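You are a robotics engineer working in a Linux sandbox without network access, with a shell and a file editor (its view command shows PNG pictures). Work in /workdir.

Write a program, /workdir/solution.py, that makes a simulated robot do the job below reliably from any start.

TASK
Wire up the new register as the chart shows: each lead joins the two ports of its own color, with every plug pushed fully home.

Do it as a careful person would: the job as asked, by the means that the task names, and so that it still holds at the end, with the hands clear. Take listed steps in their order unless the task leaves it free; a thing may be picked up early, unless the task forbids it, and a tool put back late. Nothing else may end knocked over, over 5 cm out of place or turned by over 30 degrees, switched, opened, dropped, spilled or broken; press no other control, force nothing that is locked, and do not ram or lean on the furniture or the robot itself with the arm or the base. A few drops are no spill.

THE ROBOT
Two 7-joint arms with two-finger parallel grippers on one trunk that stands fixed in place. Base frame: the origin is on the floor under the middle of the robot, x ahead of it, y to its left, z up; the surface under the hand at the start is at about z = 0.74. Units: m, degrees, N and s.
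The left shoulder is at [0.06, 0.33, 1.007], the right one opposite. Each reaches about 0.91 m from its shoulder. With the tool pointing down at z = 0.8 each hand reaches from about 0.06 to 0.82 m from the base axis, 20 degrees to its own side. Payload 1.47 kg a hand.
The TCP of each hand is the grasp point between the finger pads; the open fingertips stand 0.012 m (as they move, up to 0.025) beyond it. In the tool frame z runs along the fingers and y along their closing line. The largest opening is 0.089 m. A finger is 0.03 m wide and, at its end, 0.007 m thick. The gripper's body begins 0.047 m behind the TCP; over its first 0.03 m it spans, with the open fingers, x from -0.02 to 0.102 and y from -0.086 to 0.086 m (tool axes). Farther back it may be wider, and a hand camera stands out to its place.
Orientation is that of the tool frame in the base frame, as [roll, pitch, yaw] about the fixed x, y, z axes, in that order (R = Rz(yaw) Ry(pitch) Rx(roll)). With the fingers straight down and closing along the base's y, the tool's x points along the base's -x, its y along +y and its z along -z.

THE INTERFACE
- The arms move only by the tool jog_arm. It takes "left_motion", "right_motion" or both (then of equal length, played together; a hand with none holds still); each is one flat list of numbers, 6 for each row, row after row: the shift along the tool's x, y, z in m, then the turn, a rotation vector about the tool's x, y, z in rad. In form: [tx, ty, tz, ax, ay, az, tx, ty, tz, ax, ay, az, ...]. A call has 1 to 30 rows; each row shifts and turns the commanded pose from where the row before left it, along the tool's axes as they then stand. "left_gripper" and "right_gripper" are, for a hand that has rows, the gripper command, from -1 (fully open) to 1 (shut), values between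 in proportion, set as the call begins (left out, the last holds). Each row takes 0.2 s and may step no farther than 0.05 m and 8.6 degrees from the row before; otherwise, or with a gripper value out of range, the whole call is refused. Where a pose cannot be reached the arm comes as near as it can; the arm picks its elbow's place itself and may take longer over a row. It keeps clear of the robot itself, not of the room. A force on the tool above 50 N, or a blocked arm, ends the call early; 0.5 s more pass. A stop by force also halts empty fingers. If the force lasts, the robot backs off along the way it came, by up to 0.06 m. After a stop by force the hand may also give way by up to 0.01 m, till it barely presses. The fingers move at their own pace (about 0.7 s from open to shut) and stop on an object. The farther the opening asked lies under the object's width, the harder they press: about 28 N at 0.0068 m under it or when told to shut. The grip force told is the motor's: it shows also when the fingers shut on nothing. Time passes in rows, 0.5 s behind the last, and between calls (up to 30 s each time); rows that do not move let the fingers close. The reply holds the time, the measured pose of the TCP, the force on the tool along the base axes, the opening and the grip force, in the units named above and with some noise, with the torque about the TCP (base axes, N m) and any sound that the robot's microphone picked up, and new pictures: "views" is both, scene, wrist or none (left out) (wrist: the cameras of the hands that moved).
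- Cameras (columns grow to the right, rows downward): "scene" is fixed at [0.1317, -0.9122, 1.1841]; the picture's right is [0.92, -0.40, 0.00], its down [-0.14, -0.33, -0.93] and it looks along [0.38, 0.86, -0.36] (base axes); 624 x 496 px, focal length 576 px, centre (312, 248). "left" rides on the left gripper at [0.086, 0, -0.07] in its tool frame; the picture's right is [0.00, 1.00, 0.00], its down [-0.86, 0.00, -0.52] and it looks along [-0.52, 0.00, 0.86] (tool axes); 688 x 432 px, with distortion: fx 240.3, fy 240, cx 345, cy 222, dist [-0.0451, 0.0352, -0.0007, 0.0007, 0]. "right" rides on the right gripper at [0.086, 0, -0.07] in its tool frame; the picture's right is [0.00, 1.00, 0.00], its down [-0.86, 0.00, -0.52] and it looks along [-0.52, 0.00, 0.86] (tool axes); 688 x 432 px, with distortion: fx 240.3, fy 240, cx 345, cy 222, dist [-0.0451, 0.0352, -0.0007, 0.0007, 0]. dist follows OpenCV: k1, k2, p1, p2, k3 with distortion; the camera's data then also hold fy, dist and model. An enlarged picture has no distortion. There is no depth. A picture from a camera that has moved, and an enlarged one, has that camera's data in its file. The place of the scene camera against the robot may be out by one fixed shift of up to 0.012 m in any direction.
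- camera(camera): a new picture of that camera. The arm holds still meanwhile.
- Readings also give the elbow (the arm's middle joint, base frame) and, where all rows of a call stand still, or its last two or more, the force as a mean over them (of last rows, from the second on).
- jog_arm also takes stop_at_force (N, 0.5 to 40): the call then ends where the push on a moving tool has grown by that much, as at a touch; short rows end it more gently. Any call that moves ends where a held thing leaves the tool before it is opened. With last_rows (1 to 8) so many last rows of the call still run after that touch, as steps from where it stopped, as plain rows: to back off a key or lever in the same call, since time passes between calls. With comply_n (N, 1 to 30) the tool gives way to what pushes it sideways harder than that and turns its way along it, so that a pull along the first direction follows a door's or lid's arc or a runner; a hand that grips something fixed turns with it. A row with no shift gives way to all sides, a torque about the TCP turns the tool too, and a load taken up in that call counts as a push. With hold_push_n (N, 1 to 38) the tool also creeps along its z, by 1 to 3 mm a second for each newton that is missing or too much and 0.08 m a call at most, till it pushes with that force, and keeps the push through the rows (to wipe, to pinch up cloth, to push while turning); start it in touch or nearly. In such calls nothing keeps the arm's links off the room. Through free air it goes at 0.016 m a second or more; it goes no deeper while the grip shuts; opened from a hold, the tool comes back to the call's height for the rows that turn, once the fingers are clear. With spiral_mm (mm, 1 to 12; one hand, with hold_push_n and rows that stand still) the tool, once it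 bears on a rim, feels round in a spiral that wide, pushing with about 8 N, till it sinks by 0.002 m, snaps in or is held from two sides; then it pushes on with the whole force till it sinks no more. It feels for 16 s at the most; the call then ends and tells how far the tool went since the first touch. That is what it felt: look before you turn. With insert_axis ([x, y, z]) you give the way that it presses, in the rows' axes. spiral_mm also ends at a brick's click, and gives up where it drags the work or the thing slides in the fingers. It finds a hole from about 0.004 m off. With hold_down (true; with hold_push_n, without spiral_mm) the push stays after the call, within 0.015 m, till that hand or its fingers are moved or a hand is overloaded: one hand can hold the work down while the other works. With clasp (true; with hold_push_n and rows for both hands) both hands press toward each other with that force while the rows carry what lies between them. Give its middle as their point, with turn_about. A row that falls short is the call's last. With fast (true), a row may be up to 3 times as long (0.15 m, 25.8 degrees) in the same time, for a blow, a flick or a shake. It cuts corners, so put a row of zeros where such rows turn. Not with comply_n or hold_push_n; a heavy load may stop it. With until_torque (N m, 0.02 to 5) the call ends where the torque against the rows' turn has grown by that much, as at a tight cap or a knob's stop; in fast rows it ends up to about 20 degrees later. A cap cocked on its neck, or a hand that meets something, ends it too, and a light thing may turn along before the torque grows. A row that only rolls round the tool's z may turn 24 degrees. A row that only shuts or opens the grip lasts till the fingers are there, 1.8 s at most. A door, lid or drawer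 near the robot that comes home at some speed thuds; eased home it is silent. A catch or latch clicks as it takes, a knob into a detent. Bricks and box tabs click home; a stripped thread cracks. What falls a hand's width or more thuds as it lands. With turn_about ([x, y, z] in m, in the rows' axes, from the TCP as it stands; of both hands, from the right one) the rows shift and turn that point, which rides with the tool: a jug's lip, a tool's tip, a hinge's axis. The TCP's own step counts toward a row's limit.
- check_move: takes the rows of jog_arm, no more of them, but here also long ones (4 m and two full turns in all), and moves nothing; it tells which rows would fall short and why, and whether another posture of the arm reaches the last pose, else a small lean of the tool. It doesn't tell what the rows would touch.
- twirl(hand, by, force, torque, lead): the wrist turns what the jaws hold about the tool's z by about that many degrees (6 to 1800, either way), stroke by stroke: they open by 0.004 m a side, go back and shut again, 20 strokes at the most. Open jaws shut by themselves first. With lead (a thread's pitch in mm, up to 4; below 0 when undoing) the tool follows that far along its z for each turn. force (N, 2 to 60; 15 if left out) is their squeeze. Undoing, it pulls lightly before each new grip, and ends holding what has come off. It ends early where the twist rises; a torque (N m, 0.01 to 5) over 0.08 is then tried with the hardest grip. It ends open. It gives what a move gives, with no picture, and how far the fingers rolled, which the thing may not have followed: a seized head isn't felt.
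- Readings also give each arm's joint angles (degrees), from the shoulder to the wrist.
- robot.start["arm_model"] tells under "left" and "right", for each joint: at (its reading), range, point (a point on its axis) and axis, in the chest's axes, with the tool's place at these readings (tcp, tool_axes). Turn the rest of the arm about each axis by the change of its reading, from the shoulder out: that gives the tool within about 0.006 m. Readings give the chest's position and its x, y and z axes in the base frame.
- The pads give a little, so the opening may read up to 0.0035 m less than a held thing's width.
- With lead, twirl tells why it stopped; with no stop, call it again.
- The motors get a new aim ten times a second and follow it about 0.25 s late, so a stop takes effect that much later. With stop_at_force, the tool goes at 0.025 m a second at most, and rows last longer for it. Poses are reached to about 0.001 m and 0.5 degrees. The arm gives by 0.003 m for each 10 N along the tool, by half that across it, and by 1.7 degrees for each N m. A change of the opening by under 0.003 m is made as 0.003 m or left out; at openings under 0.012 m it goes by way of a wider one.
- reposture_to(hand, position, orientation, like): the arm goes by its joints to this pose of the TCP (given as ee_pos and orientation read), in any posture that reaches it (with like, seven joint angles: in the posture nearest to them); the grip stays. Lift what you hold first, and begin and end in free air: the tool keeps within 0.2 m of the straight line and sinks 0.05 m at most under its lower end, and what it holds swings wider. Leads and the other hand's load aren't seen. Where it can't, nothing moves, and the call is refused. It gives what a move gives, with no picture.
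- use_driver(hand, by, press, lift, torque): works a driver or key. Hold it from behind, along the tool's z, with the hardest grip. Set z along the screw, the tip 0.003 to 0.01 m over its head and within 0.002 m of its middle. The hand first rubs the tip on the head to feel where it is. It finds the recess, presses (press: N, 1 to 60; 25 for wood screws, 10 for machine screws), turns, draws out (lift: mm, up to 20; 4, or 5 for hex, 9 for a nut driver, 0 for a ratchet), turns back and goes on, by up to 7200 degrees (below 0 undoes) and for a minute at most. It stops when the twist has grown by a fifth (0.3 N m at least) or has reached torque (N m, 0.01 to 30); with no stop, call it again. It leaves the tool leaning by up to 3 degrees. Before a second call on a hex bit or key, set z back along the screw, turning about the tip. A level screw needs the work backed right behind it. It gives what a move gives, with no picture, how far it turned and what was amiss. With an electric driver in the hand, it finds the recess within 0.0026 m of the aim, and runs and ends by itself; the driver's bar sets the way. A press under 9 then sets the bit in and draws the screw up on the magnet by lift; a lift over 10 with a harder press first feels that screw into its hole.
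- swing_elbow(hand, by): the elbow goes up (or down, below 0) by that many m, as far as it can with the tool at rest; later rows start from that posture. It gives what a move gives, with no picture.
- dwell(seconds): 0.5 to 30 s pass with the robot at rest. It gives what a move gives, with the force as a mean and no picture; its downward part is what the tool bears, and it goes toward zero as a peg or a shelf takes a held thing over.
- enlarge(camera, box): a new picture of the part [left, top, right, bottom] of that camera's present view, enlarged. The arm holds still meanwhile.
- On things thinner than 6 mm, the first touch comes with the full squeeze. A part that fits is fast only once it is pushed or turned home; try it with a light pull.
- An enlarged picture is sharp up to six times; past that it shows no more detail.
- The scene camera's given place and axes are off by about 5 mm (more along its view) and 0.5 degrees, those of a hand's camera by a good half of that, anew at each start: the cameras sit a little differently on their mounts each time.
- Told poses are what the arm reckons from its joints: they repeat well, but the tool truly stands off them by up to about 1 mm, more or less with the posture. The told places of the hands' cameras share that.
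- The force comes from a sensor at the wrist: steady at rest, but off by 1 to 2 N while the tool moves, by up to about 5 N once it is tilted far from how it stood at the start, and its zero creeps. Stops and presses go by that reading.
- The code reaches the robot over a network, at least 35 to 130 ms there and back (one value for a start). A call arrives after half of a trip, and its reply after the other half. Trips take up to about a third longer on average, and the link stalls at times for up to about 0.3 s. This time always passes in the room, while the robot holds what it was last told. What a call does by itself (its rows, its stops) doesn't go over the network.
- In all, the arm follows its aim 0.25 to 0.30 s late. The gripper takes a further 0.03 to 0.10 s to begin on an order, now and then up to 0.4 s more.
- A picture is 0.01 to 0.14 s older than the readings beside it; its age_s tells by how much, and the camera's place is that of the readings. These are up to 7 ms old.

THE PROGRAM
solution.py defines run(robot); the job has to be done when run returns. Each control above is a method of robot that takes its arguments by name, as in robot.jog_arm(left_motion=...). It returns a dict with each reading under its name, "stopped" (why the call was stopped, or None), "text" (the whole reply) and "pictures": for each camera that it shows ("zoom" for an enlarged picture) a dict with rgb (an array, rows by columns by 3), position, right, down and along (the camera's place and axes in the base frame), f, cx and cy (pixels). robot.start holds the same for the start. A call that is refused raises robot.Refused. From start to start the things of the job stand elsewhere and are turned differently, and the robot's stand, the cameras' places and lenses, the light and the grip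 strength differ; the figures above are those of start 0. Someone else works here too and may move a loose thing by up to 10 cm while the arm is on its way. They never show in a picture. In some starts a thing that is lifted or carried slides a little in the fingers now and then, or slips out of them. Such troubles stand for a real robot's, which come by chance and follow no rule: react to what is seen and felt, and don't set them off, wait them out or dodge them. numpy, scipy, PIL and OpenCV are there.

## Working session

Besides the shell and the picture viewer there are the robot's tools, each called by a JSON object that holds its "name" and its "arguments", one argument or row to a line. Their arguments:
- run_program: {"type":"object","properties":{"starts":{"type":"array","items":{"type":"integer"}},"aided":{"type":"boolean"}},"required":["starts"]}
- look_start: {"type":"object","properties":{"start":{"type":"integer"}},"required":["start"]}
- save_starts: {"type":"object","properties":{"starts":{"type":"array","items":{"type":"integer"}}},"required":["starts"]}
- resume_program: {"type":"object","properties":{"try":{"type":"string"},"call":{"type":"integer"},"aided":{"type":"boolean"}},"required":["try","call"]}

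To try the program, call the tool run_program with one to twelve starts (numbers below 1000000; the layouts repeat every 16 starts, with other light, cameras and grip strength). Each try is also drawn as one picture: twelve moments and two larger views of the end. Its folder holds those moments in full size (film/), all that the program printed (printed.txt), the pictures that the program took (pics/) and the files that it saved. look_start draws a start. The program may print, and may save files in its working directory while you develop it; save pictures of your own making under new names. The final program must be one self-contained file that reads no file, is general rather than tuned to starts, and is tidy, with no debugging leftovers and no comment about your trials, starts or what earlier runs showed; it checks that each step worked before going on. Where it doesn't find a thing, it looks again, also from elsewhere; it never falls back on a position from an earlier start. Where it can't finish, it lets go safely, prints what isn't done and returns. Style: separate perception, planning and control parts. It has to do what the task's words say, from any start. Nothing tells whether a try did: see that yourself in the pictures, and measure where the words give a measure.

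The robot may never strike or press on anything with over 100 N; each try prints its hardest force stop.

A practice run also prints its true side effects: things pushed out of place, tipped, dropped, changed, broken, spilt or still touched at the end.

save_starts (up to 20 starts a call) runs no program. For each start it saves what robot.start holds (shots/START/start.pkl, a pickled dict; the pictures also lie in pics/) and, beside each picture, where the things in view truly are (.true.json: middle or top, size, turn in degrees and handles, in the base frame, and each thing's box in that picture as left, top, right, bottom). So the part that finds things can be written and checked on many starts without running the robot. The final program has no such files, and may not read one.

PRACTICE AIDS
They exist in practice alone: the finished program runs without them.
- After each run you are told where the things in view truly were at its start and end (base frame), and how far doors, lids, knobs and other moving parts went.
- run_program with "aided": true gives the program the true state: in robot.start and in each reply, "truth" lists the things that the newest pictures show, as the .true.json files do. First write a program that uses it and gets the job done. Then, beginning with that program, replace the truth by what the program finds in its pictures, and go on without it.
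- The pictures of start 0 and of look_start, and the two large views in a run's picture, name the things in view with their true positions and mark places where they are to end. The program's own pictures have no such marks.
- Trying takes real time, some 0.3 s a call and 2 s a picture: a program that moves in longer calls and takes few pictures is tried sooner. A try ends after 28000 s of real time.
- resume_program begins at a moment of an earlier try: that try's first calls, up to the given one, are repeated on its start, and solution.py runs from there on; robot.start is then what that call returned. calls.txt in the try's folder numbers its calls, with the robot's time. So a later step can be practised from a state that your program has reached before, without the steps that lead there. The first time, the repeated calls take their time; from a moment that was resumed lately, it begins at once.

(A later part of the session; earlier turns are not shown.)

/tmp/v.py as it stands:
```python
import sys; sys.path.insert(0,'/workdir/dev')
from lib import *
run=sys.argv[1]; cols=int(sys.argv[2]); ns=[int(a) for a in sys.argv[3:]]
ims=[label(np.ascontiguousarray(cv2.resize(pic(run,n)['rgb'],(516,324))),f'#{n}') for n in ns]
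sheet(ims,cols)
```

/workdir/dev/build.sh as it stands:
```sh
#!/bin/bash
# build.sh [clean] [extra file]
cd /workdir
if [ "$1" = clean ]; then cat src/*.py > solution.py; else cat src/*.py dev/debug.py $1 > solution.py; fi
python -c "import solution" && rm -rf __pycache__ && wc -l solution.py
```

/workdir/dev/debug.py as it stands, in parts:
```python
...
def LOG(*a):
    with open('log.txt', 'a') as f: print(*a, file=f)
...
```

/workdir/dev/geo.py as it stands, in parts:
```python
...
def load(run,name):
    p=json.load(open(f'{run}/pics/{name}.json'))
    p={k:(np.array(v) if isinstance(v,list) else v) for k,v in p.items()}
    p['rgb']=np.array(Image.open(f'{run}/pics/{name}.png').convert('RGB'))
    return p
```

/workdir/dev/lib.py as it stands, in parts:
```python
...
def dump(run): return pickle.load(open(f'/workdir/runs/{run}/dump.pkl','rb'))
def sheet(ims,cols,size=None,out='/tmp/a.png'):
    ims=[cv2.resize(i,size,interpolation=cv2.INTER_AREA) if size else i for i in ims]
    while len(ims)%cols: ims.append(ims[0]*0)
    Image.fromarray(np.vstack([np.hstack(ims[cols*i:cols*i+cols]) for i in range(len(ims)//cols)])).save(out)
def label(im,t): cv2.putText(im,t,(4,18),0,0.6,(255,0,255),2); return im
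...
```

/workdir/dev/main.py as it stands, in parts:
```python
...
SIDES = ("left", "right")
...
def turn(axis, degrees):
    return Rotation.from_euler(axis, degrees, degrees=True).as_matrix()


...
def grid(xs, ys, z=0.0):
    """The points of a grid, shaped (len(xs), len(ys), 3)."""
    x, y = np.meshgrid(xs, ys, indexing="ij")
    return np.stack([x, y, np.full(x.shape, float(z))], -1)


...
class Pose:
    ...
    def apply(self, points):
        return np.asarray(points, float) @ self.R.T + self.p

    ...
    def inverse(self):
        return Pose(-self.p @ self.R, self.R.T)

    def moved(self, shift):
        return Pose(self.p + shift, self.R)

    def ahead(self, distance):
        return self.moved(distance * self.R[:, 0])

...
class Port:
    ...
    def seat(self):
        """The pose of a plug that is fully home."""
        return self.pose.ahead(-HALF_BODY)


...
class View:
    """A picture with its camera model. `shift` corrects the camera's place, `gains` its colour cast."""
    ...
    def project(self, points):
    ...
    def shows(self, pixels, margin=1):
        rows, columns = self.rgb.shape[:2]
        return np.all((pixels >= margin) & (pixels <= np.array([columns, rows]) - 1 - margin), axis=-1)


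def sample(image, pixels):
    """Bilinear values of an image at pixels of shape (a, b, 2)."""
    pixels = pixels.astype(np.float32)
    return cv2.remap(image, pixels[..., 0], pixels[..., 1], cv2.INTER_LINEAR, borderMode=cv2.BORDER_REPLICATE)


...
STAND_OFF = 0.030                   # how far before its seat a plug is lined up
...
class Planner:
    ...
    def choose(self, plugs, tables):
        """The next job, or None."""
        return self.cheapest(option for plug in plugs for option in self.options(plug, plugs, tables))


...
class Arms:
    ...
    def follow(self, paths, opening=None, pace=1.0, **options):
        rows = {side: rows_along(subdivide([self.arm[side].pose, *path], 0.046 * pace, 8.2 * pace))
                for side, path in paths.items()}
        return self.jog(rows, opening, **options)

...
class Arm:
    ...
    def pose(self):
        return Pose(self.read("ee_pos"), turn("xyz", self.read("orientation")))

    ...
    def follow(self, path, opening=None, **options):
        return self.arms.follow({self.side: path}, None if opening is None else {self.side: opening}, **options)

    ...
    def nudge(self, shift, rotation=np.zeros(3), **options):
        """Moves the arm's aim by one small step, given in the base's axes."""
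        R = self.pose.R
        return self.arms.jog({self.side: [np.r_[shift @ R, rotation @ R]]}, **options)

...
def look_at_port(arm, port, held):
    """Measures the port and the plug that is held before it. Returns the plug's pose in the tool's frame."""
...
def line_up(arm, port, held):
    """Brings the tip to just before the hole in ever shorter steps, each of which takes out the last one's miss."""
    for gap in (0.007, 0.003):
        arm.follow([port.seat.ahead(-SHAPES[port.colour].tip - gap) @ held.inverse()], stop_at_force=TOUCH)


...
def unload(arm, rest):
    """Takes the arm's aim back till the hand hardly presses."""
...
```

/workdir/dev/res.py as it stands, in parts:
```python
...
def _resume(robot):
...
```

View /tmp/a.png

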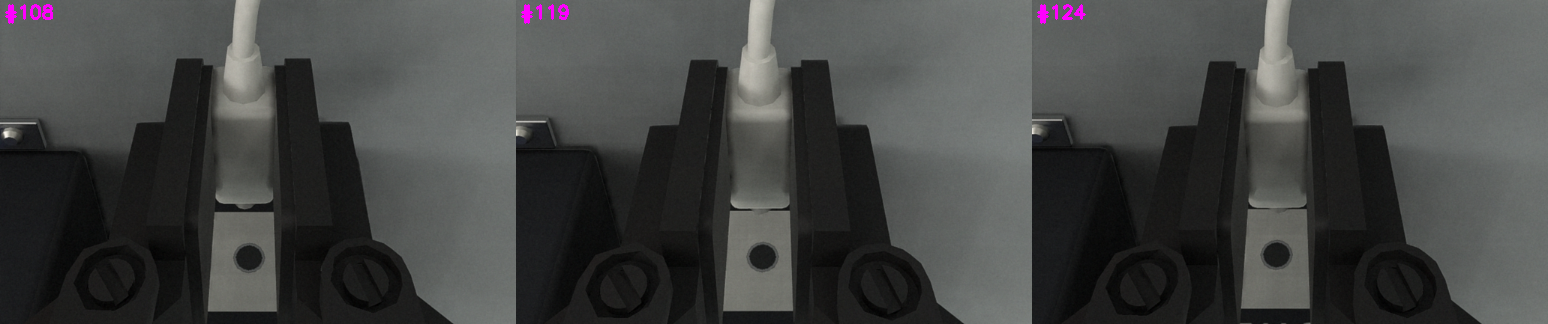

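```bash
cd /workdir; f() { awk "/#$1 /,/push_home/" runs/023_start$2/log.txt | grep -E "jog|push_home" | sed -E 's/ t[0-9.]+ jog[0-9]+//; s/\{.*\}//' | cut -c1-120; echo; }; f 146 3; f 186 3; f 266 3; grep -n "push_home: True white" runs/023_start{15,4,1}/log.txt | head -3; grep -B14 "push_home: True white" runs/023_start15/log.txt | head -15 | sed -E 's/ t[0-9.]+ jog[0-9]+//; s/\{.*\}//' | cut -c1-120
```

```text
   #147 L [664.4, 225.8, 795.0] [179.8, 5.2, 179.7] F[-0.4, 0.1, -0.5] w13.3   
   #148 L [668.6, 224.8, 795.0] [-179.9, 4.8, -180.0] F[-0.1, 0.3, -0.1] w13.3   
   #149 L [669.8, 225.5, 794.9] [180.0, 4.8, -180.0] F[-0.2, 0.1, 0.0] w13.3   
   #150 L [671.8, 225.6, 795.2] [180.0, 4.8, -180.0] F[-0.2, -0.2, -0.6] w13.3   
   #151 L [673.1, 224.8, 795.4] [-179.8, 5.3, 180.0] F[-0.7, 0.2, -0.6] w12.9   
   #152 L [674.2, 224.6, 795.3] [-179.9, 5.1, 179.6] F[-2.3, 0.3, 0.8] w12.9   
   #153 L [674.4, 224.6, 795.4] [-179.9, 4.8, 179.9] F[-6.7, 0.5, 1.9] w12.9   
   #154 L [674.5, 225.1, 795.7] [-179.9, 4.6, 179.9] F[-9.3, 0.2, 2.9] w12.9   
   #155 L [674.5, 225.0, 795.8] [179.7, 4.5, 179.8] F[-14.6, 1.0, 5.2] w12.9   
   #156 L [674.6, 225.1, 795.8] [179.8, 4.4, 179.6] F[-18.9, 1.1, 5.5] w12.9   
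   #157 L [674.6, 225.5, 797.0] [-180.0, 5.4, 179.7] F[-1.0, -1.0, -2.0] w12.9   
push_home: False white tip [3.3, 0.3, 2.1] (0.0s)

   #187 L [664.5, 225.6, 795.8] [179.8, 5.2, 179.8] F[-0.4, -0.1, -0.3] w12.9   
   #188 L [668.1, 225.0, 796.8] [-179.7, 5.1, 179.9] F[-0.3, -0.1, 0.1] w12.9   
   #189 L [669.8, 226.1, 796.0] [179.8, 4.9, 179.9] F[-0.3, 0.5, -0.2] w12.9   
   #190 L [671.2, 225.2, 795.7] [179.9, 4.9, 179.9] F[-0.4, -0.2, -0.1] w12.9   
   #191 L [672.7, 224.9, 795.6] [179.9, 4.9, 179.9] F[-0.2, -0.4, -0.2] w12.9   
   #192 L [673.8, 225.4, 796.7] [179.9, 4.9, 179.9] F[-1.4, -0.1, 0.3] w12.9   
   #193 L [674.9, 225.1, 796.1] [179.9, 4.8, 179.8] F[-5.7, 0.4, 2.2] w12.9   
   #194 L [674.8, 225.1, 796.0] [179.9, 4.8, 179.8] F[-9.5, 1.7, 2.9] w12.9   
   #195 L [675.0, 225.1, 796.2] [179.9, 4.5, 179.8] F[-15.0, 2.4, 5.5] w12.9   
   #196 L [675.0, 225.2, 796.2] [-180.0, 4.4, 179.7] F[-19.0, 2.8, 5.7] w12.9   
   #197 L [674.5, 226.2, 798.3] [-179.7, 5.5, 179.8] F[0.3, -0.1, -0.9] w12.9   
push_home: False white tip [3.2, 0.6, 2.5] (0.0s)

   #267 R [660.3, -90.7, 795.6] [179.8, 5.1, 179.9] F[-0.7, 0.8, 0.3] w13.3   
   #268 R [663.9, -91.7, 795.4] [179.8, 5.2, 179.9] F[-0.7, 0.8, 0.8] w13.3   
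   #269 R [665.4, -90.9, 795.5] [-179.8, 4.5, 179.9] F[-0.8, 0.8, 0.5] w13.3   
   #270 R [666.6, -91.6, 794.5] [180.0, 4.9, 179.9] F[-0.7, 0.9, 0.5] w13.3   
   #271 R [668.5, -90.7, 795.5] [-180.0, 4.8, 179.8] F[-1.6, 0.0, 0.5] w13.3   
   #272 R [668.7, -90.7, 795.5] [-180.0, 4.8, 179.9] F[-3.2, 0.5, 0.8] w13.3   
   #273 R [669.7, -90.7, 795.0] [-179.9, 5.0, 180.0] F[-4.6, 0.8, 1.1] w13.3   
   #274 R [670.8, -90.8, 795.1] [-179.9, 4.9, 180.0] F[-7.9, -0.1, 2.9] w13.3   
   #275 R [671.3, -90.6, 795.0] [-179.7, 4.7, 179.9] F[-10.6, -1.1, 3.4] w13.3   
   #276 R [672.2, -90.8, 795.0] [-179.9, 4.6, 180.0] F[-12.8, -1.5, 4.1] w13.3   
   #277 R [672.7, -90.5, 794.8] [-180.0, 4.7, 179.6] F[-16.5, -2.1, 5.4] w13.3   
   #278 R [674.7, -90.7, 795.1] [179.9, 4.7, 179.8] F[-14.2, -0.5, 3.4] w13.3   
   #279 R [676.5, -90.6, 795.1] [179.9, 4.8, 179.9] F[-15.3, -1.2, 3.8] w13.3  snap 
   #280 R [676.9, -90.6, 795.2] [180.0, 4.6, 179.9] F[-18.9, -2.2, 5.0] w12.9   
   #281 R [676.6, -90.9, 794.9] [179.6, 5.3, -180.0] F[0.4, 4.3, -3.4] w12.9   
   #282 R [676.6, -90.9, 794.9] [179.6, 5.3, -180.0] F[-2.3, 2.5, -1.5] w12.9   
push_home: True white tip [10.0, 0.5, -0.1] (0.0s)

runs/023_start15/log.txt:186:push_home: True white tip [9.4, 1.3, 0.4] (0.0s)
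runs/023_start15/log.txt:227:push_home: True white tip [9.7, 0.2, 0.4] (0.0s)
runs/023_start4/log.txt:89:push_home: True white tip [9.3, -0.0, -0.1] (0.0s)
   #129 L [571.4, 272.7, 797.1] [-179.9, 4.9, 179.5] F[-0.4, 0.1, -0.3] w12.8   
   #130 L [572.2, 273.2, 795.8] [-179.9, 4.9, 179.4] F[-1.0, -0.3, -0.4] w12.8   
   #131 L [573.1, 273.3, 796.1] [179.8, 5.0, 179.5] F[-3.0, 0.5, -1.1] w12.8   
   #132 L [573.3, 273.3, 796.4] [179.8, 4.6, 179.5] F[-7.8, 0.3, 1.1] w12.8   
   #133 L [575.3, 274.4, 796.7] [-180.0, 5.1, 179.7] F[-8.3, 1.9, 1.4] w12.8   
   #134 L [575.9, 274.3, 796.9] [-179.9, 4.9, 179.6] F[-10.8, 1.1, 2.5] w12.8   
   #135 L [576.5, 274.5, 796.8] [-180.0, 4.7, 179.7] F[-13.1, 1.4, 3.5] w12.8   
   #136 L [577.3, 274.6, 796.7] [179.9, 4.7, 179.2] F[-17.0, 1.1, 5.0] w12.8   
   #137 L [579.9, 274.4, 796.7] [179.9, 4.8, 179.1] F[-13.4, 0.4, 1.6] w12.8  snap 
   #138 L [581.3, 274.5, 796.7] [179.9, 4.8, 179.1] F[-14.3, 0.2, 2.3] w12.8   
   #139 L [581.1, 274.5, 796.6] [179.8, 5.3, 179.1] F[-1.1, 0.6, -6.8] w12.8   
   #140 L [581.1, 274.5, 796.5] [179.9, 5.4, 179.1] F[-4.4, 0.8, -3.3] w12.8   
   #141 L [581.1, 274.5, 796.5] [179.9, 5.5, 179.2] F[-1.7, 0.3, -4.2] w12.8   
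   #142 L [581.0, 274.5, 796.4] [180.0, 5.7, 179.2] F[1.2, -0.4, -2.3] w12.8   
push_home: True white tip [9.4, 1.3, 0.4] (0.0s)
```

```bash
cd /workdir; f() { awk "/#$1 /,/push_home/" runs/023_start$2/log.txt | grep -E "jog|push_home|measure|take_hold" | sed -E 's/ t[0-9.]+ jog[0-9]+//; s/\{.*\}//' | cut -c1-135; echo; }; f 459 3; f 535 3 | tail -16; grep -E "^   #(487|488|492|493) " runs/023_start3/log.txt | cut -c1-140; python /tmp/v.py 023_start3 3 416 465 541; cat dev/res.py
```

```text
   #460 R [595.4, -507.2, 802.3] [-179.9, 5.0, 139.4] F[-1.3, 0.9, 0.8] w27.0   
   #461 R [596.3, -507.6, 766.5] [-179.9, 5.1, 139.4] F[-1.5, 1.0, 0.8] w27.0   
   #462 R [596.2, -507.6, 766.4] [-179.9, 5.1, 139.4] F[-1.5, 1.0, 0.8] w16.7 q[0.0, 33.0, -19.0, 110.0, 15.0, 34.0, -167.0]   
take_hold: w 0.0167 z 0.7664 [-4.8, -0.0, 19.9] [180.0, -5.0, 180.0] (0.0s)
   #463 R [595.9, -508.1, 831.3] [-179.9, 5.1, 139.4] F[-1.5, 0.9, 0.7] w16.7 q[2.0, 26.0, -21.0, 109.0, 10.0, 42.0, -164.0]   
   #464 R [646.9, -515.1, 795.7] [179.7, 5.3, 179.6] F[-1.3, 1.0, 0.7] w16.7 q[-55.0, 47.0, 46.0, 95.0, -40.0, 50.0, -174.0]   
measure_held_plug: [8.7, -0.3, 0.0] [0.0, 0.0, 0.0] (0.0s)
measure_port: [-0.3, -0.2, 0.0] [0.0, 0.0, 0.0] at [698.7, -515.7, 775.7] [0.0, 0.0, -0.2] (0.1s)
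   #466 R [647.5, -515.7, 795.6] [-179.8, 5.2, 179.6] F[-1.5, 1.1, 0.7] w16.7   
   #467 R [651.4, -515.6, 794.8] [-179.9, 4.7, -179.9] F[-1.2, 0.6, 0.9] w16.7   
   #468 R [652.6, -515.5, 794.5] [180.0, 4.7, -179.9] F[-1.4, 1.0, 0.8] w16.7   
   #469 R [654.6, -514.9, 795.5] [-179.8, 5.1, -179.9] F[-1.5, 0.8, 0.7] w16.7   
   #470 R [655.7, -515.8, 795.6] [-179.8, 5.2, -179.9] F[-1.5, 1.1, 0.6] w16.7   
   #471 R [657.5, -515.1, 794.8] [179.5, 4.8, 179.5] F[-1.5, 1.0, 0.5] w16.7   
   #472 R [659.4, -515.2, 794.7] [-179.8, 5.2, 179.6] F[-1.5, 1.2, 0.6] w16.7   
   #473 R [660.8, -515.1, 795.2] [-180.0, 4.7, -179.9] F[-1.3, 0.9, 0.6] w16.7   
   #474 R [661.9, -515.2, 795.7] [-179.9, 5.0, 179.7] F[-1.3, 1.4, 0.3] w16.7   
   #475 R [663.5, -515.9, 795.0] [-179.9, 5.1, 179.6] F[-1.4, 1.4, 0.5] w16.7   
   #476 R [664.7, -515.1, 794.4] [179.6, 5.2, -179.9] F[-1.3, 1.0, 0.7] w16.7   
   #477 R [666.6, -515.6, 795.9] [-179.9, 5.1, -179.9] F[-1.9, 1.6, 0.5] w16.7   
   #478 R [666.9, -515.5, 796.1] [179.9, 4.8, 179.8] F[-5.9, 2.5, 3.8] w16.7   
   #479 R [667.0, -515.4, 796.3] [180.0, 4.5, 179.8] F[-11.1, 2.6, 5.7] w16.7   
   #480 R [667.2, -515.5, 796.3] [-179.9, 4.3, 179.9] F[-15.2, 2.4, 5.8] w16.7   
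   #481 R [667.1, -515.5, 796.2] [179.9, 4.5, 179.8] F[-18.0, 3.4, 6.5] w16.7   
   #482 R [668.1, -515.3, 797.3] [180.0, 5.9, 179.7] F[2.5, -1.0, -1.2] w16.7   
   #483 R [668.1, -515.4, 797.5] [-180.0, 5.7, 179.8] F[-1.6, 0.7, 0.8] w16.7   
push_home: False orange tip [13.7, -0.1, 2.9] (0.1s)

   #543 R [655.0, -516.0, 796.6] [-179.9, 4.9, 179.8] F[-1.3, 0.7, 0.5] w17.1   
   #544 R [656.4, -515.4, 796.5] [-179.9, 4.9, 179.8] F[-1.1, 1.0, 0.6] w17.1   
   #545 R [658.0, -514.6, 795.4] [-179.9, 4.9, 179.8] F[-1.4, 0.9, 0.8] w17.1   
   #546 R [659.5, -515.2, 795.8] [-180.0, 4.9, 179.8] F[-1.3, 0.9, 0.6] w17.1   
   #547 R [661.1, -516.1, 795.8] [-179.9, 4.9, 179.8] F[-1.3, 1.0, 0.7] w17.1   
   #548 R [662.4, -514.9, 796.4] [179.8, 5.3, 179.8] F[-0.6, 1.7, 1.0] w16.7   
   #549 R [664.0, -515.8, 796.1] [-180.0, 5.0, 179.8] F[-1.3, 1.0, 0.3] w16.7   
   #550 R [665.2, -516.4, 796.1] [-180.0, 5.0, 179.8] F[-1.3, 0.9, 0.5] w16.7   
   #551 R [666.6, -515.3, 796.2] [-180.0, 5.0, 179.8] F[-1.7, 0.9, 1.2] w16.7   
   #552 R [666.7, -515.4, 796.3] [180.0, 4.8, 179.9] F[-8.3, 1.3, 4.5] w16.7   
   #553 R [666.8, -515.5, 796.5] [179.9, 4.4, -180.0] F[-11.9, 2.1, 5.0] w16.7   
   #554 R [666.7, -515.5, 796.4] [179.7, 4.8, 179.9] F[-15.4, 2.0, 5.9] w16.7   
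   #555 R [666.9, -515.5, 796.5] [179.9, 4.7, -180.0] F[-19.7, 1.6, 6.7] w16.7   
   #556 R [668.2, -515.3, 798.4] [-179.9, 6.0, 179.8] F[1.5, -0.2, -0.4] w16.7   
push_home: False orange tip [10.1, 0.2, 3.2] (0.0s)

   #487 t895.6 jog1 R [656.0, -515.3, 795.3] [180.0, 5.2, 179.8] F[-1.3, 1.1, 0.4] w16.7 {'stop_at_force': 4.0}  
   #488 t901.4 jog10 R [671.3, -515.3, 800.3] [-180.0, 0.0, -179.9] F[-2.4, 1.1, 0.8] w16.7 q[-48.0, 54.0, 46.0, 80.0, -40.0, 63.0, -176.0] 
   #492 t904.6 jog1 R [660.4, -515.4, 794.4] [-179.9, 5.2, 180.0] F[-1.3, 1.1, 0.8] w16.7 {'stop_at_force': 4.0}  
   #493 t915.6 jog10 R [672.0, -514.7, 800.0] [-179.8, -0.7, 179.4] F[-2.0, 0.9, 0.2] w16.7 q[-46.0, 53.0, 43.0, 79.0, -38.0, 63.0, -176.0] 
"""res.py run call [extra.py] : builds solution.py so that it goes on from that call of an earlier try."""
import sys, pickle, base64, subprocess, numpy as np
run, call = sys.argv[1], int(sys.argv[2])
D = pickle.load(open(f'/workdir/runs/{run}/dump.pkl', 'rb'))
S = [d for k, n, d in D if k == 'survey'][0]
filled = [d for k, n, d in D if k == 'loose_plugs' and n <= call + 3][-1]['filled']
st = pickle.load(open('/workdir/shots/0/start.pkl', 'rb'))
st = {k: v for k, v in st.items() if k not in ('text', 'truth')}
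st['pictures'] = {c: {k: v for k, v in p.items() if k != 'rgb'} for c, p in st['pictures'].items()}
easy = ([d for k, n, d in D if k == 'easy'] or [{}])[0]
blob = base64.b64encode(pickle.dumps((S, filled, st, easy))).decode()
open('/tmp/resume.py', 'w').write(f'''
import base64
def _resume(robot):
    S, filled, st, easy = pickle.loads(base64.b64decode("{blob}"))
    for p in st['pictures'].values(): p['rgb'] = np.zeros((432, 688, 3), 'u1')
    now, robot.start = robot.start, st
    arms = Arms(robot); arms.readings = robot.dwell(seconds=0.5)
    for c, m in arms.arm.items(): m.shift, m.gains = S['cal'][c]; m.easy_posture = easy.get(c)
    row = Pose(*S['row']); ports = [Port(c, Pose(p, R), f) for (c, p, R), f in zip(S['ports'], filled)]
    _DUMP.append(('survey', 0, S)); _DUMP.append(('easy', 0, easy))
    return arms, row, ports
def _run(robot):
    arms, row, ports = _resume(robot)
    wire_up(arms, row, ports)
    print('open ports', [p.colour for p in ports if not p.filled])
''' + (open(sys.argv[3]).read() if len(sys.argv) > 3 else ''))
subprocess.run(['/workdir/dev/build.sh', '/tmp/resume.py'])
```

View /tmp/a.png

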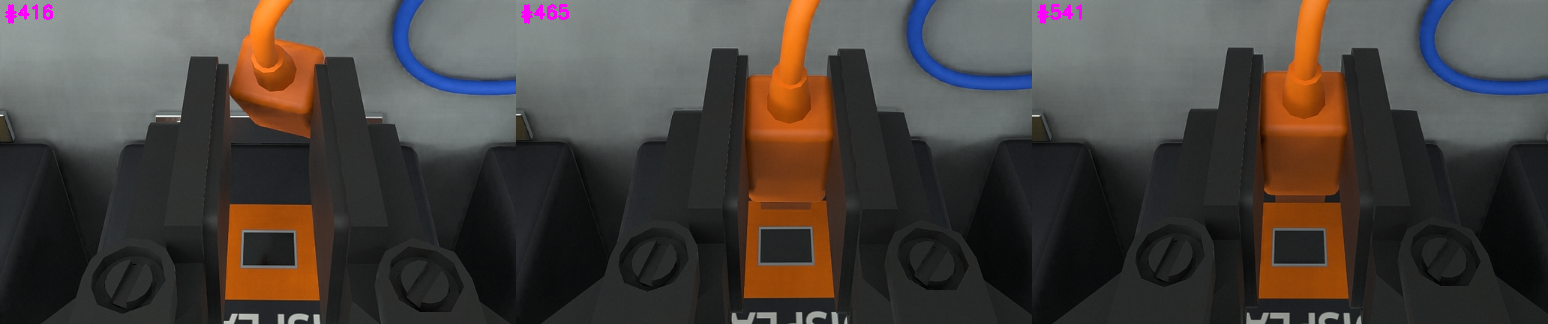

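```bash
cd /workdir; cat > /tmp/e.py <<'E'
def _run(robot):
    arms, row, ports = _resume(robot)
    arm = arms.arm['left']; port = max(ports, key=lambda p: p.pose.p[1])
    held = Pose(np.array([-0.0047, 0, 0.0213]), turn('xyz', [180, -5, 180]))
    held = look_at_port(arm, port, held)
    for dy, dz in ((0, 0), (0, -0.0012), (0, 0.0012), (0.001, 0), (-0.001, 0)):
        p = Port(port.colour, port.pose.moved(np.array([0, dy, dz])))
        LOG('TRY', dy, dz)
        line_up(arm, p, held)
        rest = arm.force
        for k in range(16):
            arm.nudge(0.002 * p.pose.R[:, 0])
            if arm.heard_snap or np.linalg.norm(arm.force - rest) > 38: break
        if arm.heard_snap: break
        unload(arm, rest)
        arm.follow([port.seat.ahead(-STAND_OFF) @ held.inverse()])
    robot.camera(camera='left'); robot.camera(camera='scene')
E
python dev/res.py 023_start3 107 /tmp/e.py
```

```text
1773 solution.py
```

{"name": "resume_program", "arguments": {
  "try": "023_start3",
  "call": 107,
  "aided": true
}}

```text
start 3: the program ran to its end; ended at 213 s after 20 calls; force stops 0; side effects: white till lead b is still touched; picture: runs/024_start3/film.png
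truly, at the start (base frame, m): white lead middle [0.584, 0.041, 0.743]; white plug middle [0.507, -0.111, 0.746], turned 164.0 degrees; white plug middle [0.553, -0.065, 0.747], turned 150.0 degrees; blue lead middle [0.634, -0.375, 0.743]; blue plug middle [0.579, -0.218, 0.745], turned 20.0 degrees; blue plug middle [0.634, -0.256, 0.745], turned 20.0 degrees; red lead middle [0.41, 0.041, 0.742]; red plug middle [0.437, -0.125, 0.745], turned -165.0 degrees; red plug middle [0.461, -0.063, 0.745], turned -165.0 degrees; green lead middle [0.515, -0.47, 0.743]; green plug middle [0.51, -0.302, 0.745], turned -4.0 degrees; green plug middle [0.545, -0.358, 0.745], turned -4.0 degrees; orange lead middle [0.562, 0.092, 0.745]; orange plug middle [0.62, -0.065, 0.747], turned -150.0 degrees; orange plug middle [0.632, -0.006, 0.747], turned -157.0 degrees; yellow lead middle [0.451, -0.43, 0.743]
truly, at the end (base frame, m): white lead middle [0.571, 0.099, 0.749]; white plug middle [0.507, -0.111, 0.746], turned 164.0 degrees; white plug middle [0.683, 0.225, 0.774], turned -90.0 degrees; blue lead middle [0.634, -0.375, 0.743]; blue plug middle [0.579, -0.218, 0.745], turned 20.0 degrees; blue plug middle [0.634, -0.256, 0.745], turned 20.0 degrees; red lead middle [0.536, 0.056, 0.751]; red plug middle [0.445, -0.113, 0.745], turned 162.0 degrees; red plug middle [0.683, 0.018, 0.776], turned -90.0 degrees; green lead middle [0.542, -0.46, 0.748]; green plug middle [0.511, -0.299, 0.745], turned -12.0 degrees; green plug middle [0.683, -0.405, 0.775], turned -90.0 degrees; orange lead middle [0.55, 0.096, 0.745]; orange plug middle [0.616, -0.062, 0.747], turned -148.0 degrees; orange plug middle [0.626, 0.007, 0.747], turned -155.0 degrees; yellow lead middle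 [0.504, -0.495, 0.749]
clock 212.7 calls 20
```

```bash
cd /workdir; cat runs/024_start3/log.txt | sed -E 's/ t[0-9.]+ jog[0-9]+//; s/\{.*\}//' | cut -c1-130; python - <<'E'
import re,glob
for f in sorted(glob.glob('runs/023*/log.txt')+glob.glob('runs/019*/log.txt')+glob.glob('runs/01[0-6]*/log.txt')):
    peak=0; out=[]
    for l in open(f):
        if l.startswith('measure_port'): peak=0
        m=re.search(r'jog1 [LR] .*? F\[(-?[\d.]+)',l)
        if m and 'snap' not in l and peak>=0: peak=max(peak,-float(m.group(1)))
        if 'snap' in l and peak>=0: pk=peak; peak=-1
        if l.startswith('push_home'): out.append(l.split()[2][0]+(f'{pk:.0f}' if 'True' in l else f'!{peak:.0f}'))
    if out: print(f[5:16],' '.join(out))
E
```

```text
   #1 t199.3 dwe0 L [647.8, 224.7, 795.9] [-179.9, 4.8, 179.8] F[-0.2, -0.2, 0.1] w13.3 q[40.0, 39.0, -34.0, 101.0, 28.0, 44.0, 17
   #2 enlarge  [(433, 688, 3)]
measure_held_plug: [-0.3, -0.2, 0.0] [0.0, 0.0, 0.0] (0.0s)
measure_port: [0.5, 0.5, 0.0] [0.0, 0.0, 0.0] at [700.7, 225.1, 775.7] [0.0, 0.0, -0.2] (0.1s)
TRY 0 0
   #3 L [662.0, 225.7, 796.7] [-179.9, 4.7, 179.8] F[-0.5, -0.3, -0.3] w13.3   
   #4 L [665.3, 225.5, 796.0] [179.8, 5.3, 179.7] F[-0.1, -0.1, -0.1] w13.3   
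   #5 L [667.6, 224.8, 796.4] [179.8, 5.3, 179.7] F[-0.2, -0.2, 0.2] w12.9   
   #6 L [669.2, 225.5, 796.2] [179.8, 5.3, 179.7] F[-1.5, 0.4, 0.2] w12.9   
   #7 L [670.1, 225.0, 796.2] [179.8, 5.2, 179.7] F[-3.9, 0.3, 0.7] w12.9   
   #8 L [670.2, 225.0, 796.3] [179.8, 4.9, 179.7] F[-9.8, 0.8, 2.8] w12.9   
   #9 L [670.4, 225.0, 796.5] [179.8, 4.6, 179.7] F[-15.0, 0.6, 5.2] w12.9   
   #10 L [670.5, 225.0, 796.6] [179.7, 4.4, 179.8] F[-19.8, 1.4, 7.2] w12.9   
   #11 L [670.6, 225.0, 796.7] [179.8, 4.1, 179.8] F[-25.6, 1.4, 9.8] w12.9   
   #12 L [670.6, 224.9, 796.8] [179.7, 3.8, 179.8] F[-30.4, 2.5, 11.9] w12.9   
   #13 L [671.1, 224.8, 796.5] [179.7, 3.4, 179.9] F[-34.3, 2.5, 12.6] w13.3   
   #14 L [672.1, 225.0, 795.2] [179.7, 3.4, 179.9] F[-34.5, 3.0, 12.1] w13.3   
   #15 L [674.7, 225.2, 792.9] [179.8, 3.3, 179.8] F[-32.3, 1.7, 8.6] w13.3   
   #16 L [675.2, 225.1, 793.0] [179.7, 3.2, 179.9] F[-34.3, 2.4, 8.3] w12.9   
   #17 L [681.3, 225.2, 792.7] [179.7, 3.6, 179.8] F[-23.3, 1.7, 3.9] w13.3   
   #18 L [683.3, 225.3, 793.1] [179.7, 3.6, 179.9] F[-24.7, 2.1, 4.8] w13.3  snap 
   #19 camera  [(432, 688, 3)]
   #20 camera  [(496, 624, 3)]
010_start0/ o20 o!16 b23 b16 o21
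010_start1/ o26 o20 w18 w11 r12 r11 g16
010_start13 b24 b30 w9 w16 g21 g17 o24 o17 r20 r14 y13
010_start3/ o15 b14 b39
012_start0/ o19 o24 b19 b14
012_start1/ o16 o19 b15 b19
012_start13 b25 b22 o25 o15
015_start3/ b15 b13 o23 o14
015_start7/ b16 b20 g20
019_start1/ o25
019_start3/ o16
019_start4/ o17
023_start1/ y12 w!16 r12 g17 w12 r11 y12 b36 o20 o15
023_start15 r!18 g16 y27 w17 w10 g12 y14 r14 b14 b37 o15 o12
023_start3/ y16 g17 r15 w!16 w!19 w!19 w!20 w16 y20 r17 o!9 o!18 o!20 o!20
023_start4/ y12 w18 g17 r23 o20 w9 b16 g24 y16 r23 o19
```

```bash
cd /workdir; ls shots | tr '\n' ' '; cat > /tmp/l16.py <<'E'
import sys; sys.path.insert(0,'/workdir/dev')
from lib import *
rows={}
for f in sorted(glob.glob('/workdir/runs/*/dump.pkl')):
    n=int(f.split('start')[1].split('/')[0])%16
    try: S=[d for k,m,d in pickle.load(open(f,'rb')) if k=='survey'][0]
    except Exception: continue
    rows[n]=S
ims=[]
for n in [int(a) for a in sys.argv[1:]]:
    S=rows[n]; row=Pose(*S['row']); st=pickle.load(open(f'/workdir/shots/{n}/start.pkl','rb'))
    P=row.apply(grid(np.arange(0.01,-0.37,-0.001),np.arange(0.47,-0.47,-0.001),0.003))
    L=[]
    for c in SIDES:
        v=View(st['pictures'][c],*S['cal'][c]); px=v.project(P)
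        rgb=sample(v.rgb,px); rgb=rgb*130/np.median(rgb)
        L.append((rgb,np.linalg.norm(P-v.origin,axis=2)+10*~v.shows(px)+3*(cv2.blur(rgb.max(2).astype('f4'),(5,5))<55)))
    k=np.argmin([i[1] for i in L],0); im=np.ascontiguousarray(np.clip(np.choose(k[...,None],[i[0] for i in L]),0,255).astype('u1'))
    for y in (-.423,-.317,-.207,-.112,-.068,-.024,.02,.063,.107,.215,.332,.423): cv2.circle(im,(int(470-y*1000),8),4,(0,0,0),-1)
    ims.append(label(im,f'{n} x{row.p[0]:.2f} y{row.p[1]:.2f}'))
sheet(ims,2)
E
python /tmp/l16.py 0 1 2 3 4 5 6 7; cp /tmp/a.png /tmp/a1.png; python /tmp/l16.py 8 9 10 11 12 13 14 15
```

```text
0 1 10 11 12 13 14 15 2 3 4 5 6 7 8 9 
```

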